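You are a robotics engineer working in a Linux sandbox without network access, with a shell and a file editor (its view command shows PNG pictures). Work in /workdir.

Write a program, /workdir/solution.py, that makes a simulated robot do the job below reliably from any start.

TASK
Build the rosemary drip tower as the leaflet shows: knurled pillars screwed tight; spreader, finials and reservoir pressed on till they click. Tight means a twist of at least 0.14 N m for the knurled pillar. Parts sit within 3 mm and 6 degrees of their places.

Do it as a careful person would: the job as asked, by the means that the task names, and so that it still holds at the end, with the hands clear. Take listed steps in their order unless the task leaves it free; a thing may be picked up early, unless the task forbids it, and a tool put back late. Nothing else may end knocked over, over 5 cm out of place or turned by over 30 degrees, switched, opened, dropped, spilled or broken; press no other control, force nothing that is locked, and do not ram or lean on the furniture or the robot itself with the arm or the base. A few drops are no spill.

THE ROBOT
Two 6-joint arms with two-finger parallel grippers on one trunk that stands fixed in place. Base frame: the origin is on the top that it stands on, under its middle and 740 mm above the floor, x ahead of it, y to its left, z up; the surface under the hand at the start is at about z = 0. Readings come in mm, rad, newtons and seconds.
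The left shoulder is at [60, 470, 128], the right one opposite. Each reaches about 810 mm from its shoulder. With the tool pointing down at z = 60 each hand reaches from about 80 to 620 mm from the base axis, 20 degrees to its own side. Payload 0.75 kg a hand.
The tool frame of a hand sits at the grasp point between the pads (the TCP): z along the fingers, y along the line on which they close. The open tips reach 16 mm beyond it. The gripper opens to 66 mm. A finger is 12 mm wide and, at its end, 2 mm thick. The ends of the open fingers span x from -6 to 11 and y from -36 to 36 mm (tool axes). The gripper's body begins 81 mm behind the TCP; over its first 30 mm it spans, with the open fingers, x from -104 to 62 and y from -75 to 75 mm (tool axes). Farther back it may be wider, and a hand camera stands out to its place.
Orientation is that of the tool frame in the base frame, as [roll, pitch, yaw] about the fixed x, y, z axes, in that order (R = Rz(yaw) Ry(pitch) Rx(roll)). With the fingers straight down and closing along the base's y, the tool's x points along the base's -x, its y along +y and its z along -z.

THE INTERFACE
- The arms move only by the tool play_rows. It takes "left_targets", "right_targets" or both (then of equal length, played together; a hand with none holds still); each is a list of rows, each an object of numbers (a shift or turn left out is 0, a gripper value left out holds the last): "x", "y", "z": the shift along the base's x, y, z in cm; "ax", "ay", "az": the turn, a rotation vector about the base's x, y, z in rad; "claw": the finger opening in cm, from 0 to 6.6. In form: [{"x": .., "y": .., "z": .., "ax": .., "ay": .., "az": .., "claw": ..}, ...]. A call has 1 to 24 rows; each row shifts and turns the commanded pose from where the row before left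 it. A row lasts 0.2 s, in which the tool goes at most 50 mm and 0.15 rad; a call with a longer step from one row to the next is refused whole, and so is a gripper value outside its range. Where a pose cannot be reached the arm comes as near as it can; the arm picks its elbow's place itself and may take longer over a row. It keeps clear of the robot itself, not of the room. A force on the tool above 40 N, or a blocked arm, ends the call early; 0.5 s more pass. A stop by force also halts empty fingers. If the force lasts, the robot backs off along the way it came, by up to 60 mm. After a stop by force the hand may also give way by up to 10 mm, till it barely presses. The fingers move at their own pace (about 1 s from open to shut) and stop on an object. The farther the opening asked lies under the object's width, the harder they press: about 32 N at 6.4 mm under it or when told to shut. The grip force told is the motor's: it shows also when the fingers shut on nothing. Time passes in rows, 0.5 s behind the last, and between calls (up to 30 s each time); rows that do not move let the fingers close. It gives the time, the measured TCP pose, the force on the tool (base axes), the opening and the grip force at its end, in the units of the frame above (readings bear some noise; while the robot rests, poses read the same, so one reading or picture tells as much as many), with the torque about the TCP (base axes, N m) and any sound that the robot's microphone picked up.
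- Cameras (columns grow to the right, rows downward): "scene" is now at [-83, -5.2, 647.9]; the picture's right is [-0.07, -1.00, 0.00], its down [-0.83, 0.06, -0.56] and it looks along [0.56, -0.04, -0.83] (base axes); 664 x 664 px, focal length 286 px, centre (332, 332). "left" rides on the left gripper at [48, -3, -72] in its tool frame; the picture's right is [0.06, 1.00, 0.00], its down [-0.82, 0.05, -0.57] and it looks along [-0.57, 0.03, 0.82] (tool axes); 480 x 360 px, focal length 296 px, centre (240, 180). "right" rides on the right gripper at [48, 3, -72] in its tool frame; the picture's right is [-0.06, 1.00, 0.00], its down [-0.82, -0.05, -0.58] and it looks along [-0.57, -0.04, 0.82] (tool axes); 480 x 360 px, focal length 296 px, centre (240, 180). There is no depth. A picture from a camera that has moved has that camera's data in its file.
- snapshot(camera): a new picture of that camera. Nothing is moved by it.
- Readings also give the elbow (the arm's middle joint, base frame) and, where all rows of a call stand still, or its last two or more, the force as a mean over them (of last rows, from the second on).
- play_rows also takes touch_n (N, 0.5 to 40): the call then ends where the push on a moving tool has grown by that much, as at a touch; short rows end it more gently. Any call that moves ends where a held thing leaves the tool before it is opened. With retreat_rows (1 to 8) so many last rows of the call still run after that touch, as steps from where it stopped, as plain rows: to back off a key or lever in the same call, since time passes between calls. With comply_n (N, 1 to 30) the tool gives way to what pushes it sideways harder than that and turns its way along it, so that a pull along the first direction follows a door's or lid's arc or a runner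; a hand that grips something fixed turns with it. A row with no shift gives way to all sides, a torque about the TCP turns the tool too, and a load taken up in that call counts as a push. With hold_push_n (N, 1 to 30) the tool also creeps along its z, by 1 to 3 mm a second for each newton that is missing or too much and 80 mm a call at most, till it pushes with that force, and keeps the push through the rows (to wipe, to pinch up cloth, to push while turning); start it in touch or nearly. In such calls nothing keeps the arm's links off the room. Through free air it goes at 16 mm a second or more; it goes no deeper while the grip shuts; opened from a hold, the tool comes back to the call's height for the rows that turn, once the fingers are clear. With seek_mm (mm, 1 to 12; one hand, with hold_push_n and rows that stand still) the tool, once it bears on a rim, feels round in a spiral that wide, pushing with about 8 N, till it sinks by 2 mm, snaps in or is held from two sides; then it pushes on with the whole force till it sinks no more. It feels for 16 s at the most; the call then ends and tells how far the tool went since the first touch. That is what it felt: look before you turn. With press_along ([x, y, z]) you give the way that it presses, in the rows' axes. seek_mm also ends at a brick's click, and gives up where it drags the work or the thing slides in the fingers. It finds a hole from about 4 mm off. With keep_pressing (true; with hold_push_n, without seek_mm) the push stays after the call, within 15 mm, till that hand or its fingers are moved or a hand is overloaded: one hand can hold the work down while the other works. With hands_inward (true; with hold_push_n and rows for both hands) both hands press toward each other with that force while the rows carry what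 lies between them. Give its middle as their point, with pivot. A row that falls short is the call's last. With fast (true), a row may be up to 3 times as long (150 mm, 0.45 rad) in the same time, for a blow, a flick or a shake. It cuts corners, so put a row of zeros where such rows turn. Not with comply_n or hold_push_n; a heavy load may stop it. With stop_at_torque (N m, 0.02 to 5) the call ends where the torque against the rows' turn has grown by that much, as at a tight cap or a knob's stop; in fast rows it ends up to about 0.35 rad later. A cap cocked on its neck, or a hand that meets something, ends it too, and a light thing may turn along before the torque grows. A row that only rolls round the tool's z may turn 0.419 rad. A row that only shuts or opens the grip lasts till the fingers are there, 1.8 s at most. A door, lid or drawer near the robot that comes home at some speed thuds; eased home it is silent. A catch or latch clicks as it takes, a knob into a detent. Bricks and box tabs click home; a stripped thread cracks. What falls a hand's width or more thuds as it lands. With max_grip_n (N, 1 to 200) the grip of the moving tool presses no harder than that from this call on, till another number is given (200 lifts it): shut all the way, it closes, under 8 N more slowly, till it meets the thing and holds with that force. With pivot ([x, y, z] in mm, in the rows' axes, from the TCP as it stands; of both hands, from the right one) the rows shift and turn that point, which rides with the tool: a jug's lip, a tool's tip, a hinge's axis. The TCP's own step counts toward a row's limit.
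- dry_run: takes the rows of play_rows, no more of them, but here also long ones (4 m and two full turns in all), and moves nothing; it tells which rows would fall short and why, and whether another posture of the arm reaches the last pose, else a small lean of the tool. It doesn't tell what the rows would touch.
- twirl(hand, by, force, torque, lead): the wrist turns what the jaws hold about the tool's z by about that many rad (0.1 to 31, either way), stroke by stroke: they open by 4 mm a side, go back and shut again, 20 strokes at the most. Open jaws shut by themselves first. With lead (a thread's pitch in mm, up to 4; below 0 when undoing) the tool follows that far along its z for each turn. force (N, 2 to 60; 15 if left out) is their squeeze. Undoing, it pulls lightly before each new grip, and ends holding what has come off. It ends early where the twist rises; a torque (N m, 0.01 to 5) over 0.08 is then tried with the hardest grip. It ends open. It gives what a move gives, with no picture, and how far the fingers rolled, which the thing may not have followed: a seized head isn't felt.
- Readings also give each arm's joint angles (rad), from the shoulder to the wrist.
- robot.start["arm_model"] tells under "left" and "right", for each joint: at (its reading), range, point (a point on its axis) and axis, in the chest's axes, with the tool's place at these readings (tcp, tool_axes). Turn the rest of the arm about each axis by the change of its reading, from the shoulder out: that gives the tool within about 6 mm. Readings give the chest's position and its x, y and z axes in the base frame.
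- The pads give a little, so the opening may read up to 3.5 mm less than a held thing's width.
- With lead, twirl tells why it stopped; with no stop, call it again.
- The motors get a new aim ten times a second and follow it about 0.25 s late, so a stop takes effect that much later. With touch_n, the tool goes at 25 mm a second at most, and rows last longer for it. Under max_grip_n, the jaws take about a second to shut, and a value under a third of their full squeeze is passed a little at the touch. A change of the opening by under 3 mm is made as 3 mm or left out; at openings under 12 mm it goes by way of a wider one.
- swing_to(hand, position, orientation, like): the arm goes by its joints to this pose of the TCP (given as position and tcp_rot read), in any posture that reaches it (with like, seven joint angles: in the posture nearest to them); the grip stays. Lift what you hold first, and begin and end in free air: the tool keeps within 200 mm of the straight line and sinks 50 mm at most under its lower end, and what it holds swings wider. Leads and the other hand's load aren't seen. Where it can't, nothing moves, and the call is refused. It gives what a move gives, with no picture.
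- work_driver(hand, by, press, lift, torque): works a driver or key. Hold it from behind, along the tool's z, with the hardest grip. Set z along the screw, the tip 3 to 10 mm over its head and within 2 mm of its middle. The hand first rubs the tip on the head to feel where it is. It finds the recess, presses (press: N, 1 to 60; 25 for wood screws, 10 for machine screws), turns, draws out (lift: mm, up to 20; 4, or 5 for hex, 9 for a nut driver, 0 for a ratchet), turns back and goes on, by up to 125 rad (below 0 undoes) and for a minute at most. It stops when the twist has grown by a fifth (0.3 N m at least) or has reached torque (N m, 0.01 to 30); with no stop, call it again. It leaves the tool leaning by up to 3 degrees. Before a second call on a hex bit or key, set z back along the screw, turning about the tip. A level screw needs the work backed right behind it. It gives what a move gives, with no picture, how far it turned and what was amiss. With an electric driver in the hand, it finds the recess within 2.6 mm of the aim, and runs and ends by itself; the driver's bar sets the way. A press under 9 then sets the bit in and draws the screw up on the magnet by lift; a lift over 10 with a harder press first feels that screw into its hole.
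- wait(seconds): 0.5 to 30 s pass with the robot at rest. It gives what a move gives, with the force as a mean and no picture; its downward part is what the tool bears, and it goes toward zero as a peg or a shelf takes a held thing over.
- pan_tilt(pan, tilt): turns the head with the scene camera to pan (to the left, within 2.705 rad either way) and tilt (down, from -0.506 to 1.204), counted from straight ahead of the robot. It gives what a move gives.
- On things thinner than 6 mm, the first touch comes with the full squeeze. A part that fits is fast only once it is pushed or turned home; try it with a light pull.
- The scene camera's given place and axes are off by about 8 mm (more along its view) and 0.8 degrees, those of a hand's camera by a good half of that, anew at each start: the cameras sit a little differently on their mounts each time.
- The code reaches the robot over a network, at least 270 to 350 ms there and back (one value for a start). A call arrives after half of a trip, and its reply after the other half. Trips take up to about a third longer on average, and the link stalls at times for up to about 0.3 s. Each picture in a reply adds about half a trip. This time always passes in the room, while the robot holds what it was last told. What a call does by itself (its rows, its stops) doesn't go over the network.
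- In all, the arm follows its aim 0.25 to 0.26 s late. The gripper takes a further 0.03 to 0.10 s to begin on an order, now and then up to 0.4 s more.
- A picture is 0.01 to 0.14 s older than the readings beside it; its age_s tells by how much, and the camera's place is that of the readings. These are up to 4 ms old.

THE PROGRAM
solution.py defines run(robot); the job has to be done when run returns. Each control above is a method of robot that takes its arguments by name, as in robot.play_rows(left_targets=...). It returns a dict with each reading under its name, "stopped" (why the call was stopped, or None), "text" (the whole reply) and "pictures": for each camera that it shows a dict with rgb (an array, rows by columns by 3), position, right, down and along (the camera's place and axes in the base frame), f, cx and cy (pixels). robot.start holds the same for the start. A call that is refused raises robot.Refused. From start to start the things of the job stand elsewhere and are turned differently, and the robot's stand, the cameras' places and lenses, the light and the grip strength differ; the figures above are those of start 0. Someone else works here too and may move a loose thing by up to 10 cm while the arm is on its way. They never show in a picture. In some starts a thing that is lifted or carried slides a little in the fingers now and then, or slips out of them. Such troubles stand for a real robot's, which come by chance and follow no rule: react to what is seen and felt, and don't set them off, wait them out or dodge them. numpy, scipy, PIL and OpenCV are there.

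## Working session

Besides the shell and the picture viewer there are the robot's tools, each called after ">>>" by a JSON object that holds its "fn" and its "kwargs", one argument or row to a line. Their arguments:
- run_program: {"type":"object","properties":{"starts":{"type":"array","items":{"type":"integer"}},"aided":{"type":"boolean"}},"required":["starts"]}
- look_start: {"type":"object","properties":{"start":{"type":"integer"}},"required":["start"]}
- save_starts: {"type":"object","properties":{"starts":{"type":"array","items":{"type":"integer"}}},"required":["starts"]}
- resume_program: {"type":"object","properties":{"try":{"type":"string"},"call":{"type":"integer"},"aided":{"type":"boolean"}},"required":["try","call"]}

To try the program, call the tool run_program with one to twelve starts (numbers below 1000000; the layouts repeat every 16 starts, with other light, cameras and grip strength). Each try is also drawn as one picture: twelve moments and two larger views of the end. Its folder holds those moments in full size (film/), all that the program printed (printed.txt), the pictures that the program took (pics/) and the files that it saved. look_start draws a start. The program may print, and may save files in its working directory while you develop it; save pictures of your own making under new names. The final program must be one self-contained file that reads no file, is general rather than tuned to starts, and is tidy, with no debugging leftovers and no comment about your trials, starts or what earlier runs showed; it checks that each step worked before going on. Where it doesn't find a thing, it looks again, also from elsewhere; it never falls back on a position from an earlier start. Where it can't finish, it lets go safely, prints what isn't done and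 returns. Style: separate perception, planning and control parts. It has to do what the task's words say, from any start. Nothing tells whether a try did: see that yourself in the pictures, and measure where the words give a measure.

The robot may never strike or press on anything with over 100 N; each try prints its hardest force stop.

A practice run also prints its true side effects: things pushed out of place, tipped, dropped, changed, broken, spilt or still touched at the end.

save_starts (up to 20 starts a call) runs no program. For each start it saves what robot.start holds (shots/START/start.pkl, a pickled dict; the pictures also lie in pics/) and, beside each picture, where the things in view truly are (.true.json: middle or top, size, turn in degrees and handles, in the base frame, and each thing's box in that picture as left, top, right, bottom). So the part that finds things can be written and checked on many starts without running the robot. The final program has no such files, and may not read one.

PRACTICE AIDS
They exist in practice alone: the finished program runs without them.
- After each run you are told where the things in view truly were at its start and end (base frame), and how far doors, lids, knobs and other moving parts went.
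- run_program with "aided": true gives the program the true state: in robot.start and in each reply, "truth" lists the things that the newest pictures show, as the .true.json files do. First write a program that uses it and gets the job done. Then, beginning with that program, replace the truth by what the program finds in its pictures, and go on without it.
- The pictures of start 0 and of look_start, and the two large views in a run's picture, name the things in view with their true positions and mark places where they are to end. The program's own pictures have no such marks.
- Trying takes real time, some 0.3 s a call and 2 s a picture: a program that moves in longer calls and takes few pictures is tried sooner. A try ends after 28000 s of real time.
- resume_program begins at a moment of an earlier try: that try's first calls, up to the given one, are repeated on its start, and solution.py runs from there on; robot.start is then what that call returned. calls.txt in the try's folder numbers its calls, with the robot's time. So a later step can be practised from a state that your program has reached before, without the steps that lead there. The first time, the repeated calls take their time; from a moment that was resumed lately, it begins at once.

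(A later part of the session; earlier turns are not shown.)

>>> {"fn": "run_program", "kwargs": {
  "starts": [1,3,5,6],
  "aided": true
}}

```text
start 1: the program ran to its end; ended at 2548 s after 1832 calls; force stops 0; side effects: none; picture: runs/024_start1/film.png
truly, at the start (base frame, mm): tower base middle [291.0, -17.0, 17.0], turned -93.0 degrees; drip saucer middle [172.0, -233.0, 7.0], turned -66.0 degrees; beaker middle [298.0, -223.0, 26.0], turned 76.0 degrees; plain pillar middle [471.0, 191.0, 58.0], turned -88.0 degrees; plain pillar middle [396.0, 188.0, 58.0], turned -88.0 degrees; dark shelf middle [404.0, -10.0, 16.0], turned -90.0 degrees; pale shelf middle [480.0, -10.0, 16.0], turned -90.0 degrees; herb chamber middle [381.0, -225.0, 31.0], turned -108.0 degrees; stem filter middle [200.0, -423.0, 35.0], turned -10.0 degrees; rosemary basket middle [81.0, 263.0, 19.0], turned -16.0 degrees; drip nozzle middle [466.0, -229.0, 46.0], turned -87.0 degrees; sealing ring middle [412.0, 150.0, 9.0], turned -178.0 degrees; reservoir lid middle [415.0, -429.0, 8.0], turned 26.0 degrees; vent stopper middle [469.0, -289.0, 41.0], turned -87.0 degrees; knurled pillar middle [465.0, 331.0, 63.0], turned -88.0 degrees; finial middle [123.0, -4.0, 11.0], turned 76.0 degrees
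truly, at the end (base frame, mm): tower base middle [290.0, -19.0, 17.0], turned -93.0 degrees; drip saucer middle [289.0, -20.0, 27.0], turned -65.0 degrees; beaker middle [289.0, -21.0, 51.0], turned 91.0 degrees; plain pillar middle [293.0, 48.0, 166.0], turned -92.0 degrees; plain pillar middle [286.0, -87.0, 166.0], turned -118.0 degrees; dark shelf middle [289.0, -20.0, 112.0], turned -93.0 degrees; pale shelf middle [290.0, -20.0, 202.0], turned -93.0 degrees; herb chamber middle [289.0, -20.0, 115.0], turned -95.0 degrees; rosemary basket middle [289.0, -20.0, 139.0], turned -75.0 degrees; drip nozzle middle [289.0, -21.0, 212.0], turned -53.0 degrees; sealing ring middle [289.0, -21.0, 220.0], turned -160.0 degrees; reservoir lid middle [289.0, -22.0, 280.0], turned 42.0 degrees; vent stopper middle [289.0, -22.0, 288.0], turned -56.0 degrees; knurled pillar middle [286.0, -87.0, 75.0], turned -148.0 degrees; finial middle [286.0, -87.0, 217.0], turned 15.0 degrees; knurled pillar middle [293.0, 49.0, 75.0], turned -115.0 degrees
cpu 75 calls 1832 The tower is built.

start 3: the program ran to its end; ended at 1611 s after 1082 calls; force stops 0; side effects: none; picture: runs/024_start3/film.png
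truly, at the start (base frame, mm): tower base middle [224.0, -36.0, 17.0], turned -89.0 degrees; drip saucer middle [127.0, -221.0, 7.0], turned 85.0 degrees; beaker middle [246.0, -512.0, 26.0], turned -5.0 degrees; plain pillar middle [370.0, 105.0, 58.0], turned -90.0 degrees; plain pillar middle [295.0, 105.0, 58.0], turned -90.0 degrees; dark shelf middle [350.0, -77.0, 16.0], turned -86.0 degrees; pale shelf middle [426.0, -72.0, 16.0], turned -86.0 degrees; herb chamber middle [225.0, -227.0, 31.0], turned 80.0 degrees; stem filter middle [41.0, -178.0, 35.0], turned -50.0 degrees; rosemary basket middle [68.0, 163.0, 19.0], turned -176.0 degrees; drip nozzle middle [336.0, -307.0, 46.0], turned -77.0 degrees; sealing ring middle [345.0, 312.0, 4.0], turned -65.0 degrees; reservoir lid middle [468.0, -356.0, 8.0], turned -50.0 degrees; vent stopper middle [350.0, -365.0, 41.0], turned -77.0 degrees; knurled pillar middle [370.0, 245.0, 63.0], turned -90.0 degrees; finial middle [216.0, 161.0, 19.0], turned 179.0 degrees
truly, at the end (base frame, mm): tower base middle [224.0, -36.0, 17.0], turned -89.0 degrees; drip saucer middle [223.0, -36.0, 27.0], turned 113.0 degrees; beaker middle [222.0, -35.0, 51.0], turned 84.0 degrees; plain pillar middle [223.0, 32.0, 166.0], turned -105.0 degrees; plain pillar middle [224.0, -104.0, 166.0], turned -119.0 degrees; dark shelf middle [223.0, -36.0, 112.0], turned -89.0 degrees; pale shelf middle [223.0, -35.0, 202.0], turned -89.0 degrees; herb chamber middle [222.0, -37.0, 115.0], turned 111.0 degrees; rosemary basket middle [222.0, -36.0, 139.0], turned -162.0 degrees; drip nozzle middle [222.0, -36.0, 212.0], turned -32.0 degrees; sealing ring middle [223.0, -35.0, 220.0], turned -52.0 degrees; reservoir lid middle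 [221.0, -35.0, 280.0], turned 9.0 degrees; vent stopper middle [221.0, -36.0, 288.0], turned -17.0 degrees; knurled pillar middle [225.0, -104.0, 75.0], turned -149.0 degrees; finial middle [223.0, 32.0, 217.0], turned 180.0 degrees; knurled pillar middle [223.0, 32.0, 75.0], turned -113.0 degrees
cpu 47 calls 1082 The tower is built.

start 5: the program ran to its end; ended at 1588 s after 1108 calls; force stops 0; side effects: none; picture: runs/024_start5/film.png
truly, at the start (base frame, mm): tower base middle [176.0, -37.0, 17.0], turned -87.0 degrees; drip saucer middle [141.0, -223.0, 7.0], turned -1.0 degrees; beaker middle [72.0, -335.0, 26.0], turned 166.0 degrees; plain pillar middle [370.0, 105.0, 58.0], turned -90.0 degrees; plain pillar middle [295.0, 105.0, 58.0], turned -90.0 degrees; dark shelf middle [333.0, -54.0, 16.0], turned -90.0 degrees; pale shelf middle [409.0, -54.0, 16.0], turned -90.0 degrees; herb chamber middle [533.0, -337.0, 31.0], turned 98.0 degrees; stem filter middle [312.0, -375.0, 35.0], turned 85.0 degrees; rosemary basket middle [207.0, 197.0, 27.0], turned -96.0 degrees; drip nozzle middle [384.0, -280.0, 46.0], turned -86.0 degrees; sealing ring middle [455.0, 191.0, 4.0], turned 158.0 degrees; reservoir lid middle [181.0, -324.0, 8.0], turned 132.0 degrees; vent stopper middle [388.0, -340.0, 41.0], turned -86.0 degrees; knurled pillar middle [370.0, 245.0, 63.0], turned -90.0 degrees; finial middle [34.0, 107.0, 11.0], turned 0.0 degrees
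truly, at the end (base frame, mm): tower base middle [176.0, -38.0, 17.0], turned -87.0 degrees; drip saucer middle [177.0, -38.0, 27.0], turned -1.0 degrees; beaker middle [177.0, -39.0, 51.0], turned 135.0 degrees; plain pillar middle [172.0, 30.0, 166.0], turned -121.0 degrees; plain pillar middle [180.0, -106.0, 166.0], turned -74.0 degrees; dark shelf middle [176.0, -38.0, 112.0], turned -87.0 degrees; pale shelf middle [177.0, -38.0, 202.0], turned -86.0 degrees; herb chamber middle [177.0, -38.0, 115.0], turned 66.0 degrees; rosemary basket middle [178.0, -38.0, 139.0], turned -111.0 degrees; drip nozzle middle [177.0, -39.0, 212.0], turned -41.0 degrees; sealing ring middle [177.0, -39.0, 220.0], turned 138.0 degrees; reservoir lid middle [178.0, -40.0, 280.0], turned -93.0 degrees; vent stopper middle [178.0, -39.0, 288.0], turned -28.0 degrees; knurled pillar middle [180.0, -105.0, 75.0], turned -119.0 degrees; finial middle [180.0, -106.0, 217.0], turned 76.0 degrees; knurled pillar middle [172.0, 30.0, 75.0], turned -120.0 degrees
cpu 44 calls 1108 The tower is built.

start 6: the program ran to its end; ended at 1714 s after 1136 calls; force stops 1, the hardest at 40 N; side effects: none; picture: runs/024_start6/film.png
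truly, at the start (base frame, mm): tower base middle [280.0, 2.0, 17.0], turned -88.0 degrees; drip saucer middle [238.0, -232.0, 7.0], turned 62.0 degrees; beaker middle [349.0, -198.0, 26.0], turned 66.0 degrees; plain pillar middle [420.0, 155.0, 58.0], turned -90.0 degrees; plain pillar middle [345.0, 155.0, 58.0], turned -90.0 degrees; dark shelf middle [392.0, 11.0, 16.0], turned -90.0 degrees; pale shelf middle [468.0, 11.0, 16.0], turned -90.0 degrees; herb chamber middle [241.0, -148.0, 31.0], turned -6.0 degrees; stem filter middle [87.0, -176.0, 35.0], turned -163.0 degrees; rosemary basket middle [512.0, 312.0, 19.0], turned 50.0 degrees; drip nozzle middle [444.0, -230.0, 46.0], turned -92.0 degrees; sealing ring middle [364.0, 360.0, 4.0], turned -117.0 degrees; reservoir lid middle [363.0, -381.0, 8.0], turned 168.0 degrees; vent stopper middle [441.0, -290.0, 41.0], turned -92.0 degrees; knurled pillar middle [420.0, 295.0, 63.0], turned -90.0 degrees; finial middle [481.0, 181.0, 11.0], turned -141.0 degrees
truly, at the end (base frame, mm): tower base middle [279.0, 3.0, 17.0], turned -88.0 degrees; drip saucer middle [279.0, 4.0, 27.0], turned 61.0 degrees; beaker middle [278.0, 5.0, 51.0], turned 81.0 degrees; plain pillar middle [278.0, 71.0, 166.0], turned -105.0 degrees; plain pillar middle [281.0, -65.0, 166.0], turned -105.0 degrees; dark shelf middle [280.0, 4.0, 112.0], turned -88.0 degrees; pale shelf middle [279.0, 4.0, 202.0], turned -89.0 degrees; herb chamber middle [280.0, 4.0, 115.0], turned 24.0 degrees; rosemary basket middle [280.0, 5.0, 139.0], turned -6.0 degrees; drip nozzle middle [278.0, 5.0, 212.0], turned -62.0 degrees; reservoir lid middle [278.0, 5.0, 280.0], turned -119.0 degrees; vent stopper middle [278.0, 6.0, 288.0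], turned -63.0 degrees; knurled pillar middle [281.0, -65.0, 75.0], turned -135.0 degrees; finial middle [281.0, -65.0, 217.0], turned 158.0 degrees; knurled pillar middle [278.0, 71.0, 75.0], turned -121.0 degrees; finial middle [278.0, 71.0, 217.0], turned 135.0 degrees
cpu 51 calls 1136 The tower is built.
```

```bash
cd /workdir && wc -l src/*.py && cat mk
```

```text
   257 src/a_geometry.py
   140 src/b_kit.py
    74 src/c_arm.py
   227 src/d_picture.py
   207 src/e_world.py
   165 src/f_find.py
   209 src/g_sight.py
   348 src/h_plan.py
   212 src/i_control.py
   419 src/j_job.py
  2258 total
#!/bin/bash
# mk [resume-checkpoint] [stop-kind] : dev build
cd /workdir; { echo "import os; os.environ['OPENBLAS_NUM_THREADS']='1'"; cat src/*.py; echo "RESUME='${1:+/workdir/runs/$1.pkl}'; STOP='$2'; KEEP=${KEEP:-1}"; cat dev/tail.py $EXP; } > solution.py; python3 -c "import ast;ast.parse(open('solution.py').read())"
```

```bash
cd /workdir && cat src/j_job.py
```

```text
class Arms(dict):
    """Both arms by their side; one works at a time."""

    @property
    def clicks(self):
        return sum(arm.clicks for arm in self.values())

    def park(self, but=None):
        for side, arm in self.items():
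            if side != but and np.linalg.norm(difference(rest_pose(side), arm.hand.pose)) > 40:
                arm.travel(rest_pose(side))

    def call_on(self, side):
        self.park(but=side)
        return self[side]


# ======================================================================================
# Control: taking the cameras to where they can see
# ======================================================================================

SURVEY_NEAR = [(inward * DEG, 260, 200, -25 * DEG) for inward in (-15, 22, 60, 97)]
SURVEY_FAR = [(inward * DEG, 390, 210, -10 * DEG) for inward in (82, 62, 42, 22, 2, -16)]
SECOND_SURVEY = [*[(inward * DEG, 290, 180, -8 * DEG, 65 * DEG) for inward in range(-30, 90, 28)],
                 *[(inward * DEG, 450, 160, 0, -40 * DEG) for inward in range(75, -10, -16)]]
BASE_VIEWS = [(0, -10 * DEG, 300), (50 * DEG, 5 * DEG, 230), (-50 * DEG, 5 * DEG, 230), (0, 32 * DEG, 270)]
CLOSE_VIEWS = [(-55 * DEG, 8 * DEG, 170), (0, -12 * DEG, 170), (55 * DEG, 8 * DEG, 170)]


class Scout:
    def __init__(self, arms, sight):
        self.arms, self.sight, self.world = arms, sight, sight.world

    def pictures_from(self, side, views):
        """Yields a picture from each view, taken higher up where something is in the way."""
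        arm = self.arms.call_on(side)
        for view in views:
            try:
                arm.travel(clear_view(Room(self.world, arm.hand, FULLY_OPEN), view))
                if arm.hand.opening < FULLY_OPEN - 6:
                    arm.open_to(FULLY_OPEN)
                yield self.sight.take(side)
            except Mishap as trouble:
                print(f"A view is left out: {trouble}.")

    def each_picture_of(self, point, views):
        side = min(SIDES, key=lambda side: abs(flat_distance(point, SHOULDER[side]) - 380))
        lowest = max([45] + [body.shape.height for body in self.world.bodies if body.lost]) + 35
        return self.pictures_from(side, [view_of(side, point, *view, lowest) for view in views])

    def pictures_of(self, point, views):
        pictures = list(self.each_picture_of(point, views))
        self.sight.review(pictures)
        return pictures

    def sweep(self, views):
        pictures = [picture for side in SIDES for picture in self.pictures_from(side, [sweep_view(side, *v) for v in views])]
        self.arms.park()
        pictures.append(self.sight.take("scene"))
        self.sight.review(pictures)
        return pictures

    def overview(self):
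        """A picture of the scene that shows the base, for which the head turns if need be."""
        self.arms.park()
        for pan, tilt in ((0, 1.1), (0.4, 0.9), (-0.4, 0.9), (0, 0.8)):
            picture = self.sight.take("scene")
            if base := self.sight.find_base(picture):
                return picture, base
            self.sight.turn_head(pan, tilt)
        raise Mishap("the tower's base is nowhere to be seen")

    def survey(self):
        """Finds the base and the parts, and learns the arms' errors on the way."""
        overview, base = self.overview()
        leaflet = self.sight.find_leaflet(overview)
        close, wide = [], []
        for side in SIDES:
            wide += self.pictures_from(side, [sweep_view(side, *view) for view in SURVEY_NEAR])
            close += self.pictures_from(side, [view_of(side, base.middle, *view, 150) for view in BASE_VIEWS])
            wide += self.pictures_from(side, [sweep_view(side, *view) for view in SURVEY_FAR])
        pictures = [*close, *wide, overview]
        self.sight.review(pictures)
        if leaflet:
            self.sight.track(overview, leaflet)
        self.sight.take_stock(pictures)
        self.clear_doubts(pictures)
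        return base

    def floors(self, kind):
        tops = [body.pose[2, 3] + body.shape.solids[0].high[2] for body in self.world.present()
                if body.root.kind == "base" and not body.shape.round]
        return list(dict.fromkeys([HOLDER_HEIGHTS.get(kind, 2), 2, *tops]))

    def inspect(self, body, point):
        """Takes a close look whether a lost body is near the point, and how it stands or lies."""
        pictures = self.pictures_of(point, BASE_VIEWS if body.shape.reach > 60 else CLOSE_VIEWS)
        floors = [floor for floor in self.floors(body.kind) if abs(point[2] - floor) < 70]
        found = self.sight.find(pictures, body.kind, floors, True, point) if pictures else []
        say("   inspect", body.kind, point, *[f"{s.middle} {tilt_of(s.pose) / DEG:.0f} {s.support:.2f}" for s in found[:2]])
        if found and found[0].support > SEEN - 0.06:
            self.world.put(body, *self.sight.settled(found[0]))
            self.sight.review(pictures, [body])
            body.inspected = True
        return not body.lost

    def search(self, body, earlier):
        """Looks for a lost body ever farther afield."""
        rounds = (lambda: earlier or self.pictures_of(body.middle * [1, 1, 0], BASE_VIEWS[:3]),
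                  lambda: self.sweep(SECOND_SURVEY), lambda: self.sweep(SURVEY_NEAR + SURVEY_FAR))
        for pictures in rounds:
            for sighting in self.sight.find(pictures(), body.kind, self.floors(body.kind), toppled=True)[:3]:
                if sighting.support > FAINT and self.inspect(body, sighting.middle):
                    return
        body.sought = True
        print(f"The {body.kind} is nowhere to be seen.")

    def clear_doubts(self, earlier=None):
        for body in self.world.bodies:
            if body.doubtful:
                body.lost, body.doubtful = True, False
                self.inspect(body, body.middle)
        for body in self.world.bodies:
            if body.lost and not body.sought:
                self.search(body, earlier)


# ======================================================================================
# Control: taking a part and fitting it
# ======================================================================================

TIGHT, TAPS = 0.17, 16


class Fitter:
    """One arm at work, guided by its camera."""

    def __init__(self, arm, sight):
        self.arm, self.hand, self.sight, self.world = arm, arm.hand, sight, sight.world

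    def expect(self, body, *slacks, least=GONE):
        """Brings the body's pose up to date from a new picture, which has to show it."""
        match = self.sight.look(self.arm.side, body, *slacks)
        if match and match.support < least:
            raise Mishap(f"the {body.kind} is not where it should be")

    def pick(self, body, carry):
        arm, grip = self.arm, inverse(body.pose) @ carry.pick
        arm.travel(backed(carry.pick, STAND_OFF))
        arm.open_to(carry.grip.opening)
        body.doubtful = True
        self.expect(body, PART_SLID)
        arm.glide(backed(body.pose @ grip, 28))
        self.expect(body, PART_SLID, least=GONE if body.inspected else SEEN - 0.1)
        arm.glide(backed(body.pose @ grip, 4), 6)
        arm.settle(body.pose @ grip, 1.0)
        arm.open_to(0, GENTLE_GRIPS.get(body.kind, FULL_GRIP))
        arm.await_fingers()
        say("  width", self.hand.opening, carry.grip.width, arm.miss(body.pose @ grip), arm.reply[f"{arm.side}_grasp_force"])
        if not -4.5 < self.hand.opening - carry.grip.width < 2.5:
            raise Mishap(f"the fingers did not shut on the {body.kind}")
        self.world.grasp(body, self.hand)
        arm.load, body.doubtful = body, False
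        arm.glide(raised(self.hand.pose, PICK_LIFT), 7)
        self.expect(body, ASKEW, FAR_ASKEW)

    def place(self, seat):
        arm, body, step = self.arm, self.arm.load, seat.step
        room = Room(self.world, self.hand, arm.release_opening, but=[body])
        cost, tool = best_stop(room, seat.pose @ spins(body.kind) @ inverse(body.local), seat.clearing, 35)
        spin = inverse(seat.pose) @ tool @ body.local
        say("  place cost", round(cost, 1), self.hand.readings_for(tool))

        def goal():
            return seat.pose @ spin @ inverse(body.local)

        arm.travel(raised(goal(), seat.clearing + 12))
        self.expect(body, ASKEW, FAR_ASKEW)
        arm.glide(raised(goal(), seat.clearing))
        arm.glide(raised(goal(), step.depth + 7), 8)
        height = self.insert(goal, seat)
        arm.let_go()
        self.world.put(body, raised(seat.pose, max(height, 0) * (step.fit == "push")), SEATED, seat.carrier)
        self.world.loosen(body.root, JOSTLED)

    def insert(self, goal, seat):
        """Lowers the part onto its host and tells how high it stays. Where it lands on a rim, it tries a little aside."""
        arm, step, guess = self.arm, seat.step, Guess(np.zeros(3))
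        level, engaged = step.depth - 1, step.depth - 3.5
        for tap in range(TAPS):
            self.expect(arm.load, ASKEW, FAR_ASKEW)
            line = shifted(goal(), guess.best())
            arm.settle(raised(line, level + 3.5), 0.5, 1.0)
            reached = guess.best() + arm.lower(line, engaged if step.fit == "push" or tap % 4 == 3 else 0)
            say("    tap", guess.best()[:2], reached)
            if reached[2] < (engaged - 1 if step.fit == "push" else min(0.4 * step.depth, 4)):
                return reached[2]
            if reached[2] < level - 2:
                guess = Guess(guess.best())
            guess.missed(reached)
            level = reached[2]
            arm.glide(raised(self.hand.pose, 4))
            self.world.loosen(seat.carrier.root, JOSTLED / 12)
        raise Mishap(f"the {arm.load.kind} does not go in")

    def set_down(self, tool):
        """Leaves the part on the table, going by feel."""
        arm, body = self.arm, self.arm.load
        arm.travel(raised(tool, PICK_LIFT))
        arm.glide(raised(tool, 12), 6)
        arm.lower(raised(tool, -1))
        body.doubtful = True
        arm.let_go()

    def withdraw(self):
        """Gets the hand clear and empty after a mishap."""
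        arm, body = self.arm, self.arm.load
        arm.await_fingers()
        if body and self.hand.opening > 3:
            arm.glide(raised(self.hand.pose, 55 * (self.hand.pose[2, 3] < 330)), 5)
            self.set_down(plan_set_down(self.world, self.hand, body))
        else:
            if body:
                body.lost = True
            arm.let_go()

    def press(self, body, tool, travel):
        """Pushes a part ever harder with the fingertips till it clicks, or rests after that travel; tells how far it went."""
        arm, clicks, sunk = self.arm, self.arm.clicks, -np.inf
        arm.travel(raised(body.pose @ tool, 22))
        self.sight.look(arm.side, body)
        arm.open_to(PRESSES[body.kind][0])
        line = upright(body.pose) @ tool
        arm.settle(raised(line, 8))
        line = shifted(line, arm.lower(raised(line, -travel)) * [1, 1, 0])
        with expecting_stop("force"):
            for force in arm.push(line, range(6, 34, 3)):
                say("   press", force, arm.miss(line), arm.reply[f"{arm.side}_wrist_force"], round(travel, 1))
                before, sunk = sunk, -arm.height_above(line)
                if arm.clicks > clicks or travel - 0.3 < sunk < before + 0.3 or np.linalg.norm(arm.miss(line)) > travel + 5:
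                    break
        arm.ease_off()
        arm.glide(raised(line, 22), 8)
        arm.open_to(FULLY_OPEN)
        self.world.loosen(body.root, JOSTLED)
        return sunk

    def screw(self, pillar, grip):
        """Turns a pillar stroke by stroke, bearing on it so that the base stays, till the twist stops two strokes."""
        arm, hand, stops = self.arm, self.hand, 0
        arm.travel(backed(pillar.pose @ grip, STAND_OFF + 10))
        arm.open_to(40)
        for _ in range(9):
            self.sight.look(arm.side, pillar)
            arm.settle(upright(pillar.pose) @ grip, 0.8, 2)
            line, start = hand.pose, hand.q[5]
            arm.open_to(0)
            arm.bear(line, 12)
            stops = (stops + 1) * arm.twist(0.9 if stops else 2.8 - start, TIGHT)
            say("  stroke", round(hand.q[5] - start, 2), arm.miss(line), arm.reply[f"{arm.side}_torque"], arm.reply[f"{arm.side}_wrist_force"])
            pillar.local[2, 3] = max(pillar.local[2, 3] - THREAD_PITCH * (hand.q[5] - start) / (2 * np.pi), BASE_TOP)
            arm.ease_off()
            arm.open_to(40)
            self.world.loosen(pillar.root, JOSTLED)
            if stops == 2:
                return arm.glide(backed(hand.pose, 60), 10)
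            arm.roll(start - hand.q[5])
        raise Mishap("the pillar does not get tight")


# ======================================================================================
# The job
# ======================================================================================


ATTEMPTS = 8


class Job:
    def __init__(self, robot):
        self.robot, self.world = robot, World()
        self.sight = Sight(robot, self.world)
        self.arms = Arms({side: Arm(robot, self.world, hand) for side, hand in self.world.hands.items()})
        self.scout = Scout(self.arms, self.sight)
        self.at_work = Fitter(self.arms["left"], self.sight)
        self.tower, self.studs = {}, None

    def seat(self, step, number):
        hosts = self.tower[step.host]
        if step.count > len(hosts):
            return Seat(step, hosts, self.studs[number])
        return Seat(step, hosts if step.count < len(hosts) else [hosts[number]])

    def fitter(self, hand):
        self.at_work = Fitter(self.arms.call_on(hand.side), self.sight)
        return self.at_work

    def insist(self, action, *arguments):
        """Does an action; after a mishap it clears the hand, looks what has become of things and tries again."""
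        mishap = None
        for _ in range(ATTEMPTS):
            try:
                if mishap:
                    self.at_work.withdraw()
                self.scout.clear_doubts()
                return action(*arguments)
            except Mishap as trouble:
                mishap = trouble
                print(f"Trying again: {mishap}.")
        raise mishap

    def fetch(self, seat, shunned):
        """Picks up a part for the seat. One that no hand can take straight there is first moved to a handier spot."""
        kind = seat.step.kind
        loose = [body for body in self.world.all_of(kind) if not body.carrier and not body.lost]
        loose = [body for body in loose if seat.is_blocked_by(body)] or loose
        plans = [(carry, body) for body in loose
                 if (carry := plan_carry(self.world, body, body.pose, seat.pose, seat.clearing, shunned))]
        detours = plans or [(carry, body) for body in loose if (carry := plan_stopover(self.world, body, seat, shunned))]
        if not detours:
            shunned.clear()
            for body in self.world.all_of(kind):
                body.doubtful, body.sought = body in loose, False
            raise Mishap(f"no {kind} can be {'reached' if loose else 'found'}")
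        carry, body = min(detours, key=lambda plan: plan[0].cost)
        say(body.kind, carry.hand.side, round(180 - tilt_of(carry.place) / DEG), "cost", round(carry.cost, 1), bool(plans))
        shunned.append((carry.hand.side, carry.pick))
        self.fitter(carry.hand).pick(body, carry)
        if not plans:
            self.at_work.set_down(carry.place)
            raise Mishap(f"the {body.kind} had to be moved first")
        return body

    def bring(self, seat, shunned):
        body = self.fetch(seat, shunned)
        self.at_work.place(seat)
        self.check(body, seat)
        return body

    def check(self, body, seat):
        """Makes sure that a part sits in its seat; a first doubt is cleared up from other sides."""
        match = self.sight.look(self.at_work.arm.side, body, ASKEW)
        say("  seated", difference(body.pose, seat.pose)[:3], round(tilt_of(body.pose) / DEG, 1))
        if seat.holds(body) and match and match.support > GONE:
            return
        rivals = [body.pose] + [raised(seat.pose, height) for height in np.arange(0, seat.step.depth + 4, 10)]
        self.world.put(body, seat.pose, SEATED, seat.carrier)
        sighting = self.sight.reconsider(self.scout.pictures_of(body.middle, CLOSE_VIEWS), body, rivals)
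        if sighting.support < GONE or not seat.holds(sighting):
            self.world.put(body, sighting.pose, ASKEW / 4)
            body.doubtful = sighting.support < FAINT
            raise Mishap(f"the {body.kind} does not sit right")
        body.local[2, 3] += max(sighting.pose[2, 3] - body.pose[2, 3], 0)

    def press(self, body, travel):
        self.world.put(body, upright(body.pose), SEATED, body.carrier)
        hand, tool = plan_press(self.world, body)
        say("  press with", hand.side, round(180 - tilt_of(tool) / DEG))
        return self.fitter(hand).press(body, tool, travel)

    def click_home(self, body, seat, clicks):
        if self.arms.clicks == clicks:
            self.press(body, seat.step.travel + 4)
        if self.arms.clicks == clicks:
            raise Mishap(f"the {body.kind} did not click")
        body.local[2, 3] -= seat.step.travel

    def push_home(self, body, seat):
        height = max(body.pose[2, 3] - seat.pose[2, 3], 0)
        sunk = self.press(body, height)
        body.local[2, 3] -= np.clip(sunk, -8, height)
        if sunk < height - 1.5:
            raise Mishap(f"the {body.kind} did not go home")

    def screw_home(self, pillar):
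        hand, grip = plan_twist(self.world, pillar)
        self.fitter(hand).screw(pillar, grip)

    def fit(self, step, number):
        seat, clicks = self.seat(step, number), self.arms.clicks
        body = self.insist(self.bring, seat, [])
        if step.fit == "screw":
            self.insist(self.screw_home, body)
        elif step.fit == "click":
            self.insist(self.click_home, body, seat, clicks)
        elif step.fit == "push":
            self.insist(self.push_home, body, seat)
        self.tower.setdefault(step.kind, []).append(body)

    def build(self):
        if not self.tower:
            base = self.scout.survey()
            self.tower["base"], pillar = [base], self.world.all_of("knurled pillar")[0]
            self.studs = sorted((-SPAN, SPAN), key=lambda x: -flat_distance(apply(base.pose, (x, 0, 0)), pillar.middle))
        for step in STEPS:
            for number in range(step.count):
                self.fit(step, number)

    def stand_down(self):
        """Leaves both hands empty and clear of the tower."""
        for action in (self.at_work.withdraw, self.arms.park):
            try:
                action()
            except Mishap as trouble:
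                print(f"While standing down: {trouble}.")

    def do(self):
        try:
            self.build()
            self.insist(self.arms.park)
            print("The tower is built.")
        except Mishap as trouble:
            self.stand_down()
            missing = [step.kind for step in STEPS if len(self.tower.get(step.kind, ())) < step.count]
            print(f"Giving up: {trouble}. Not fitted: {', '.join(missing) or 'nothing'}.")


def run(robot):
    Job(robot).do()
```

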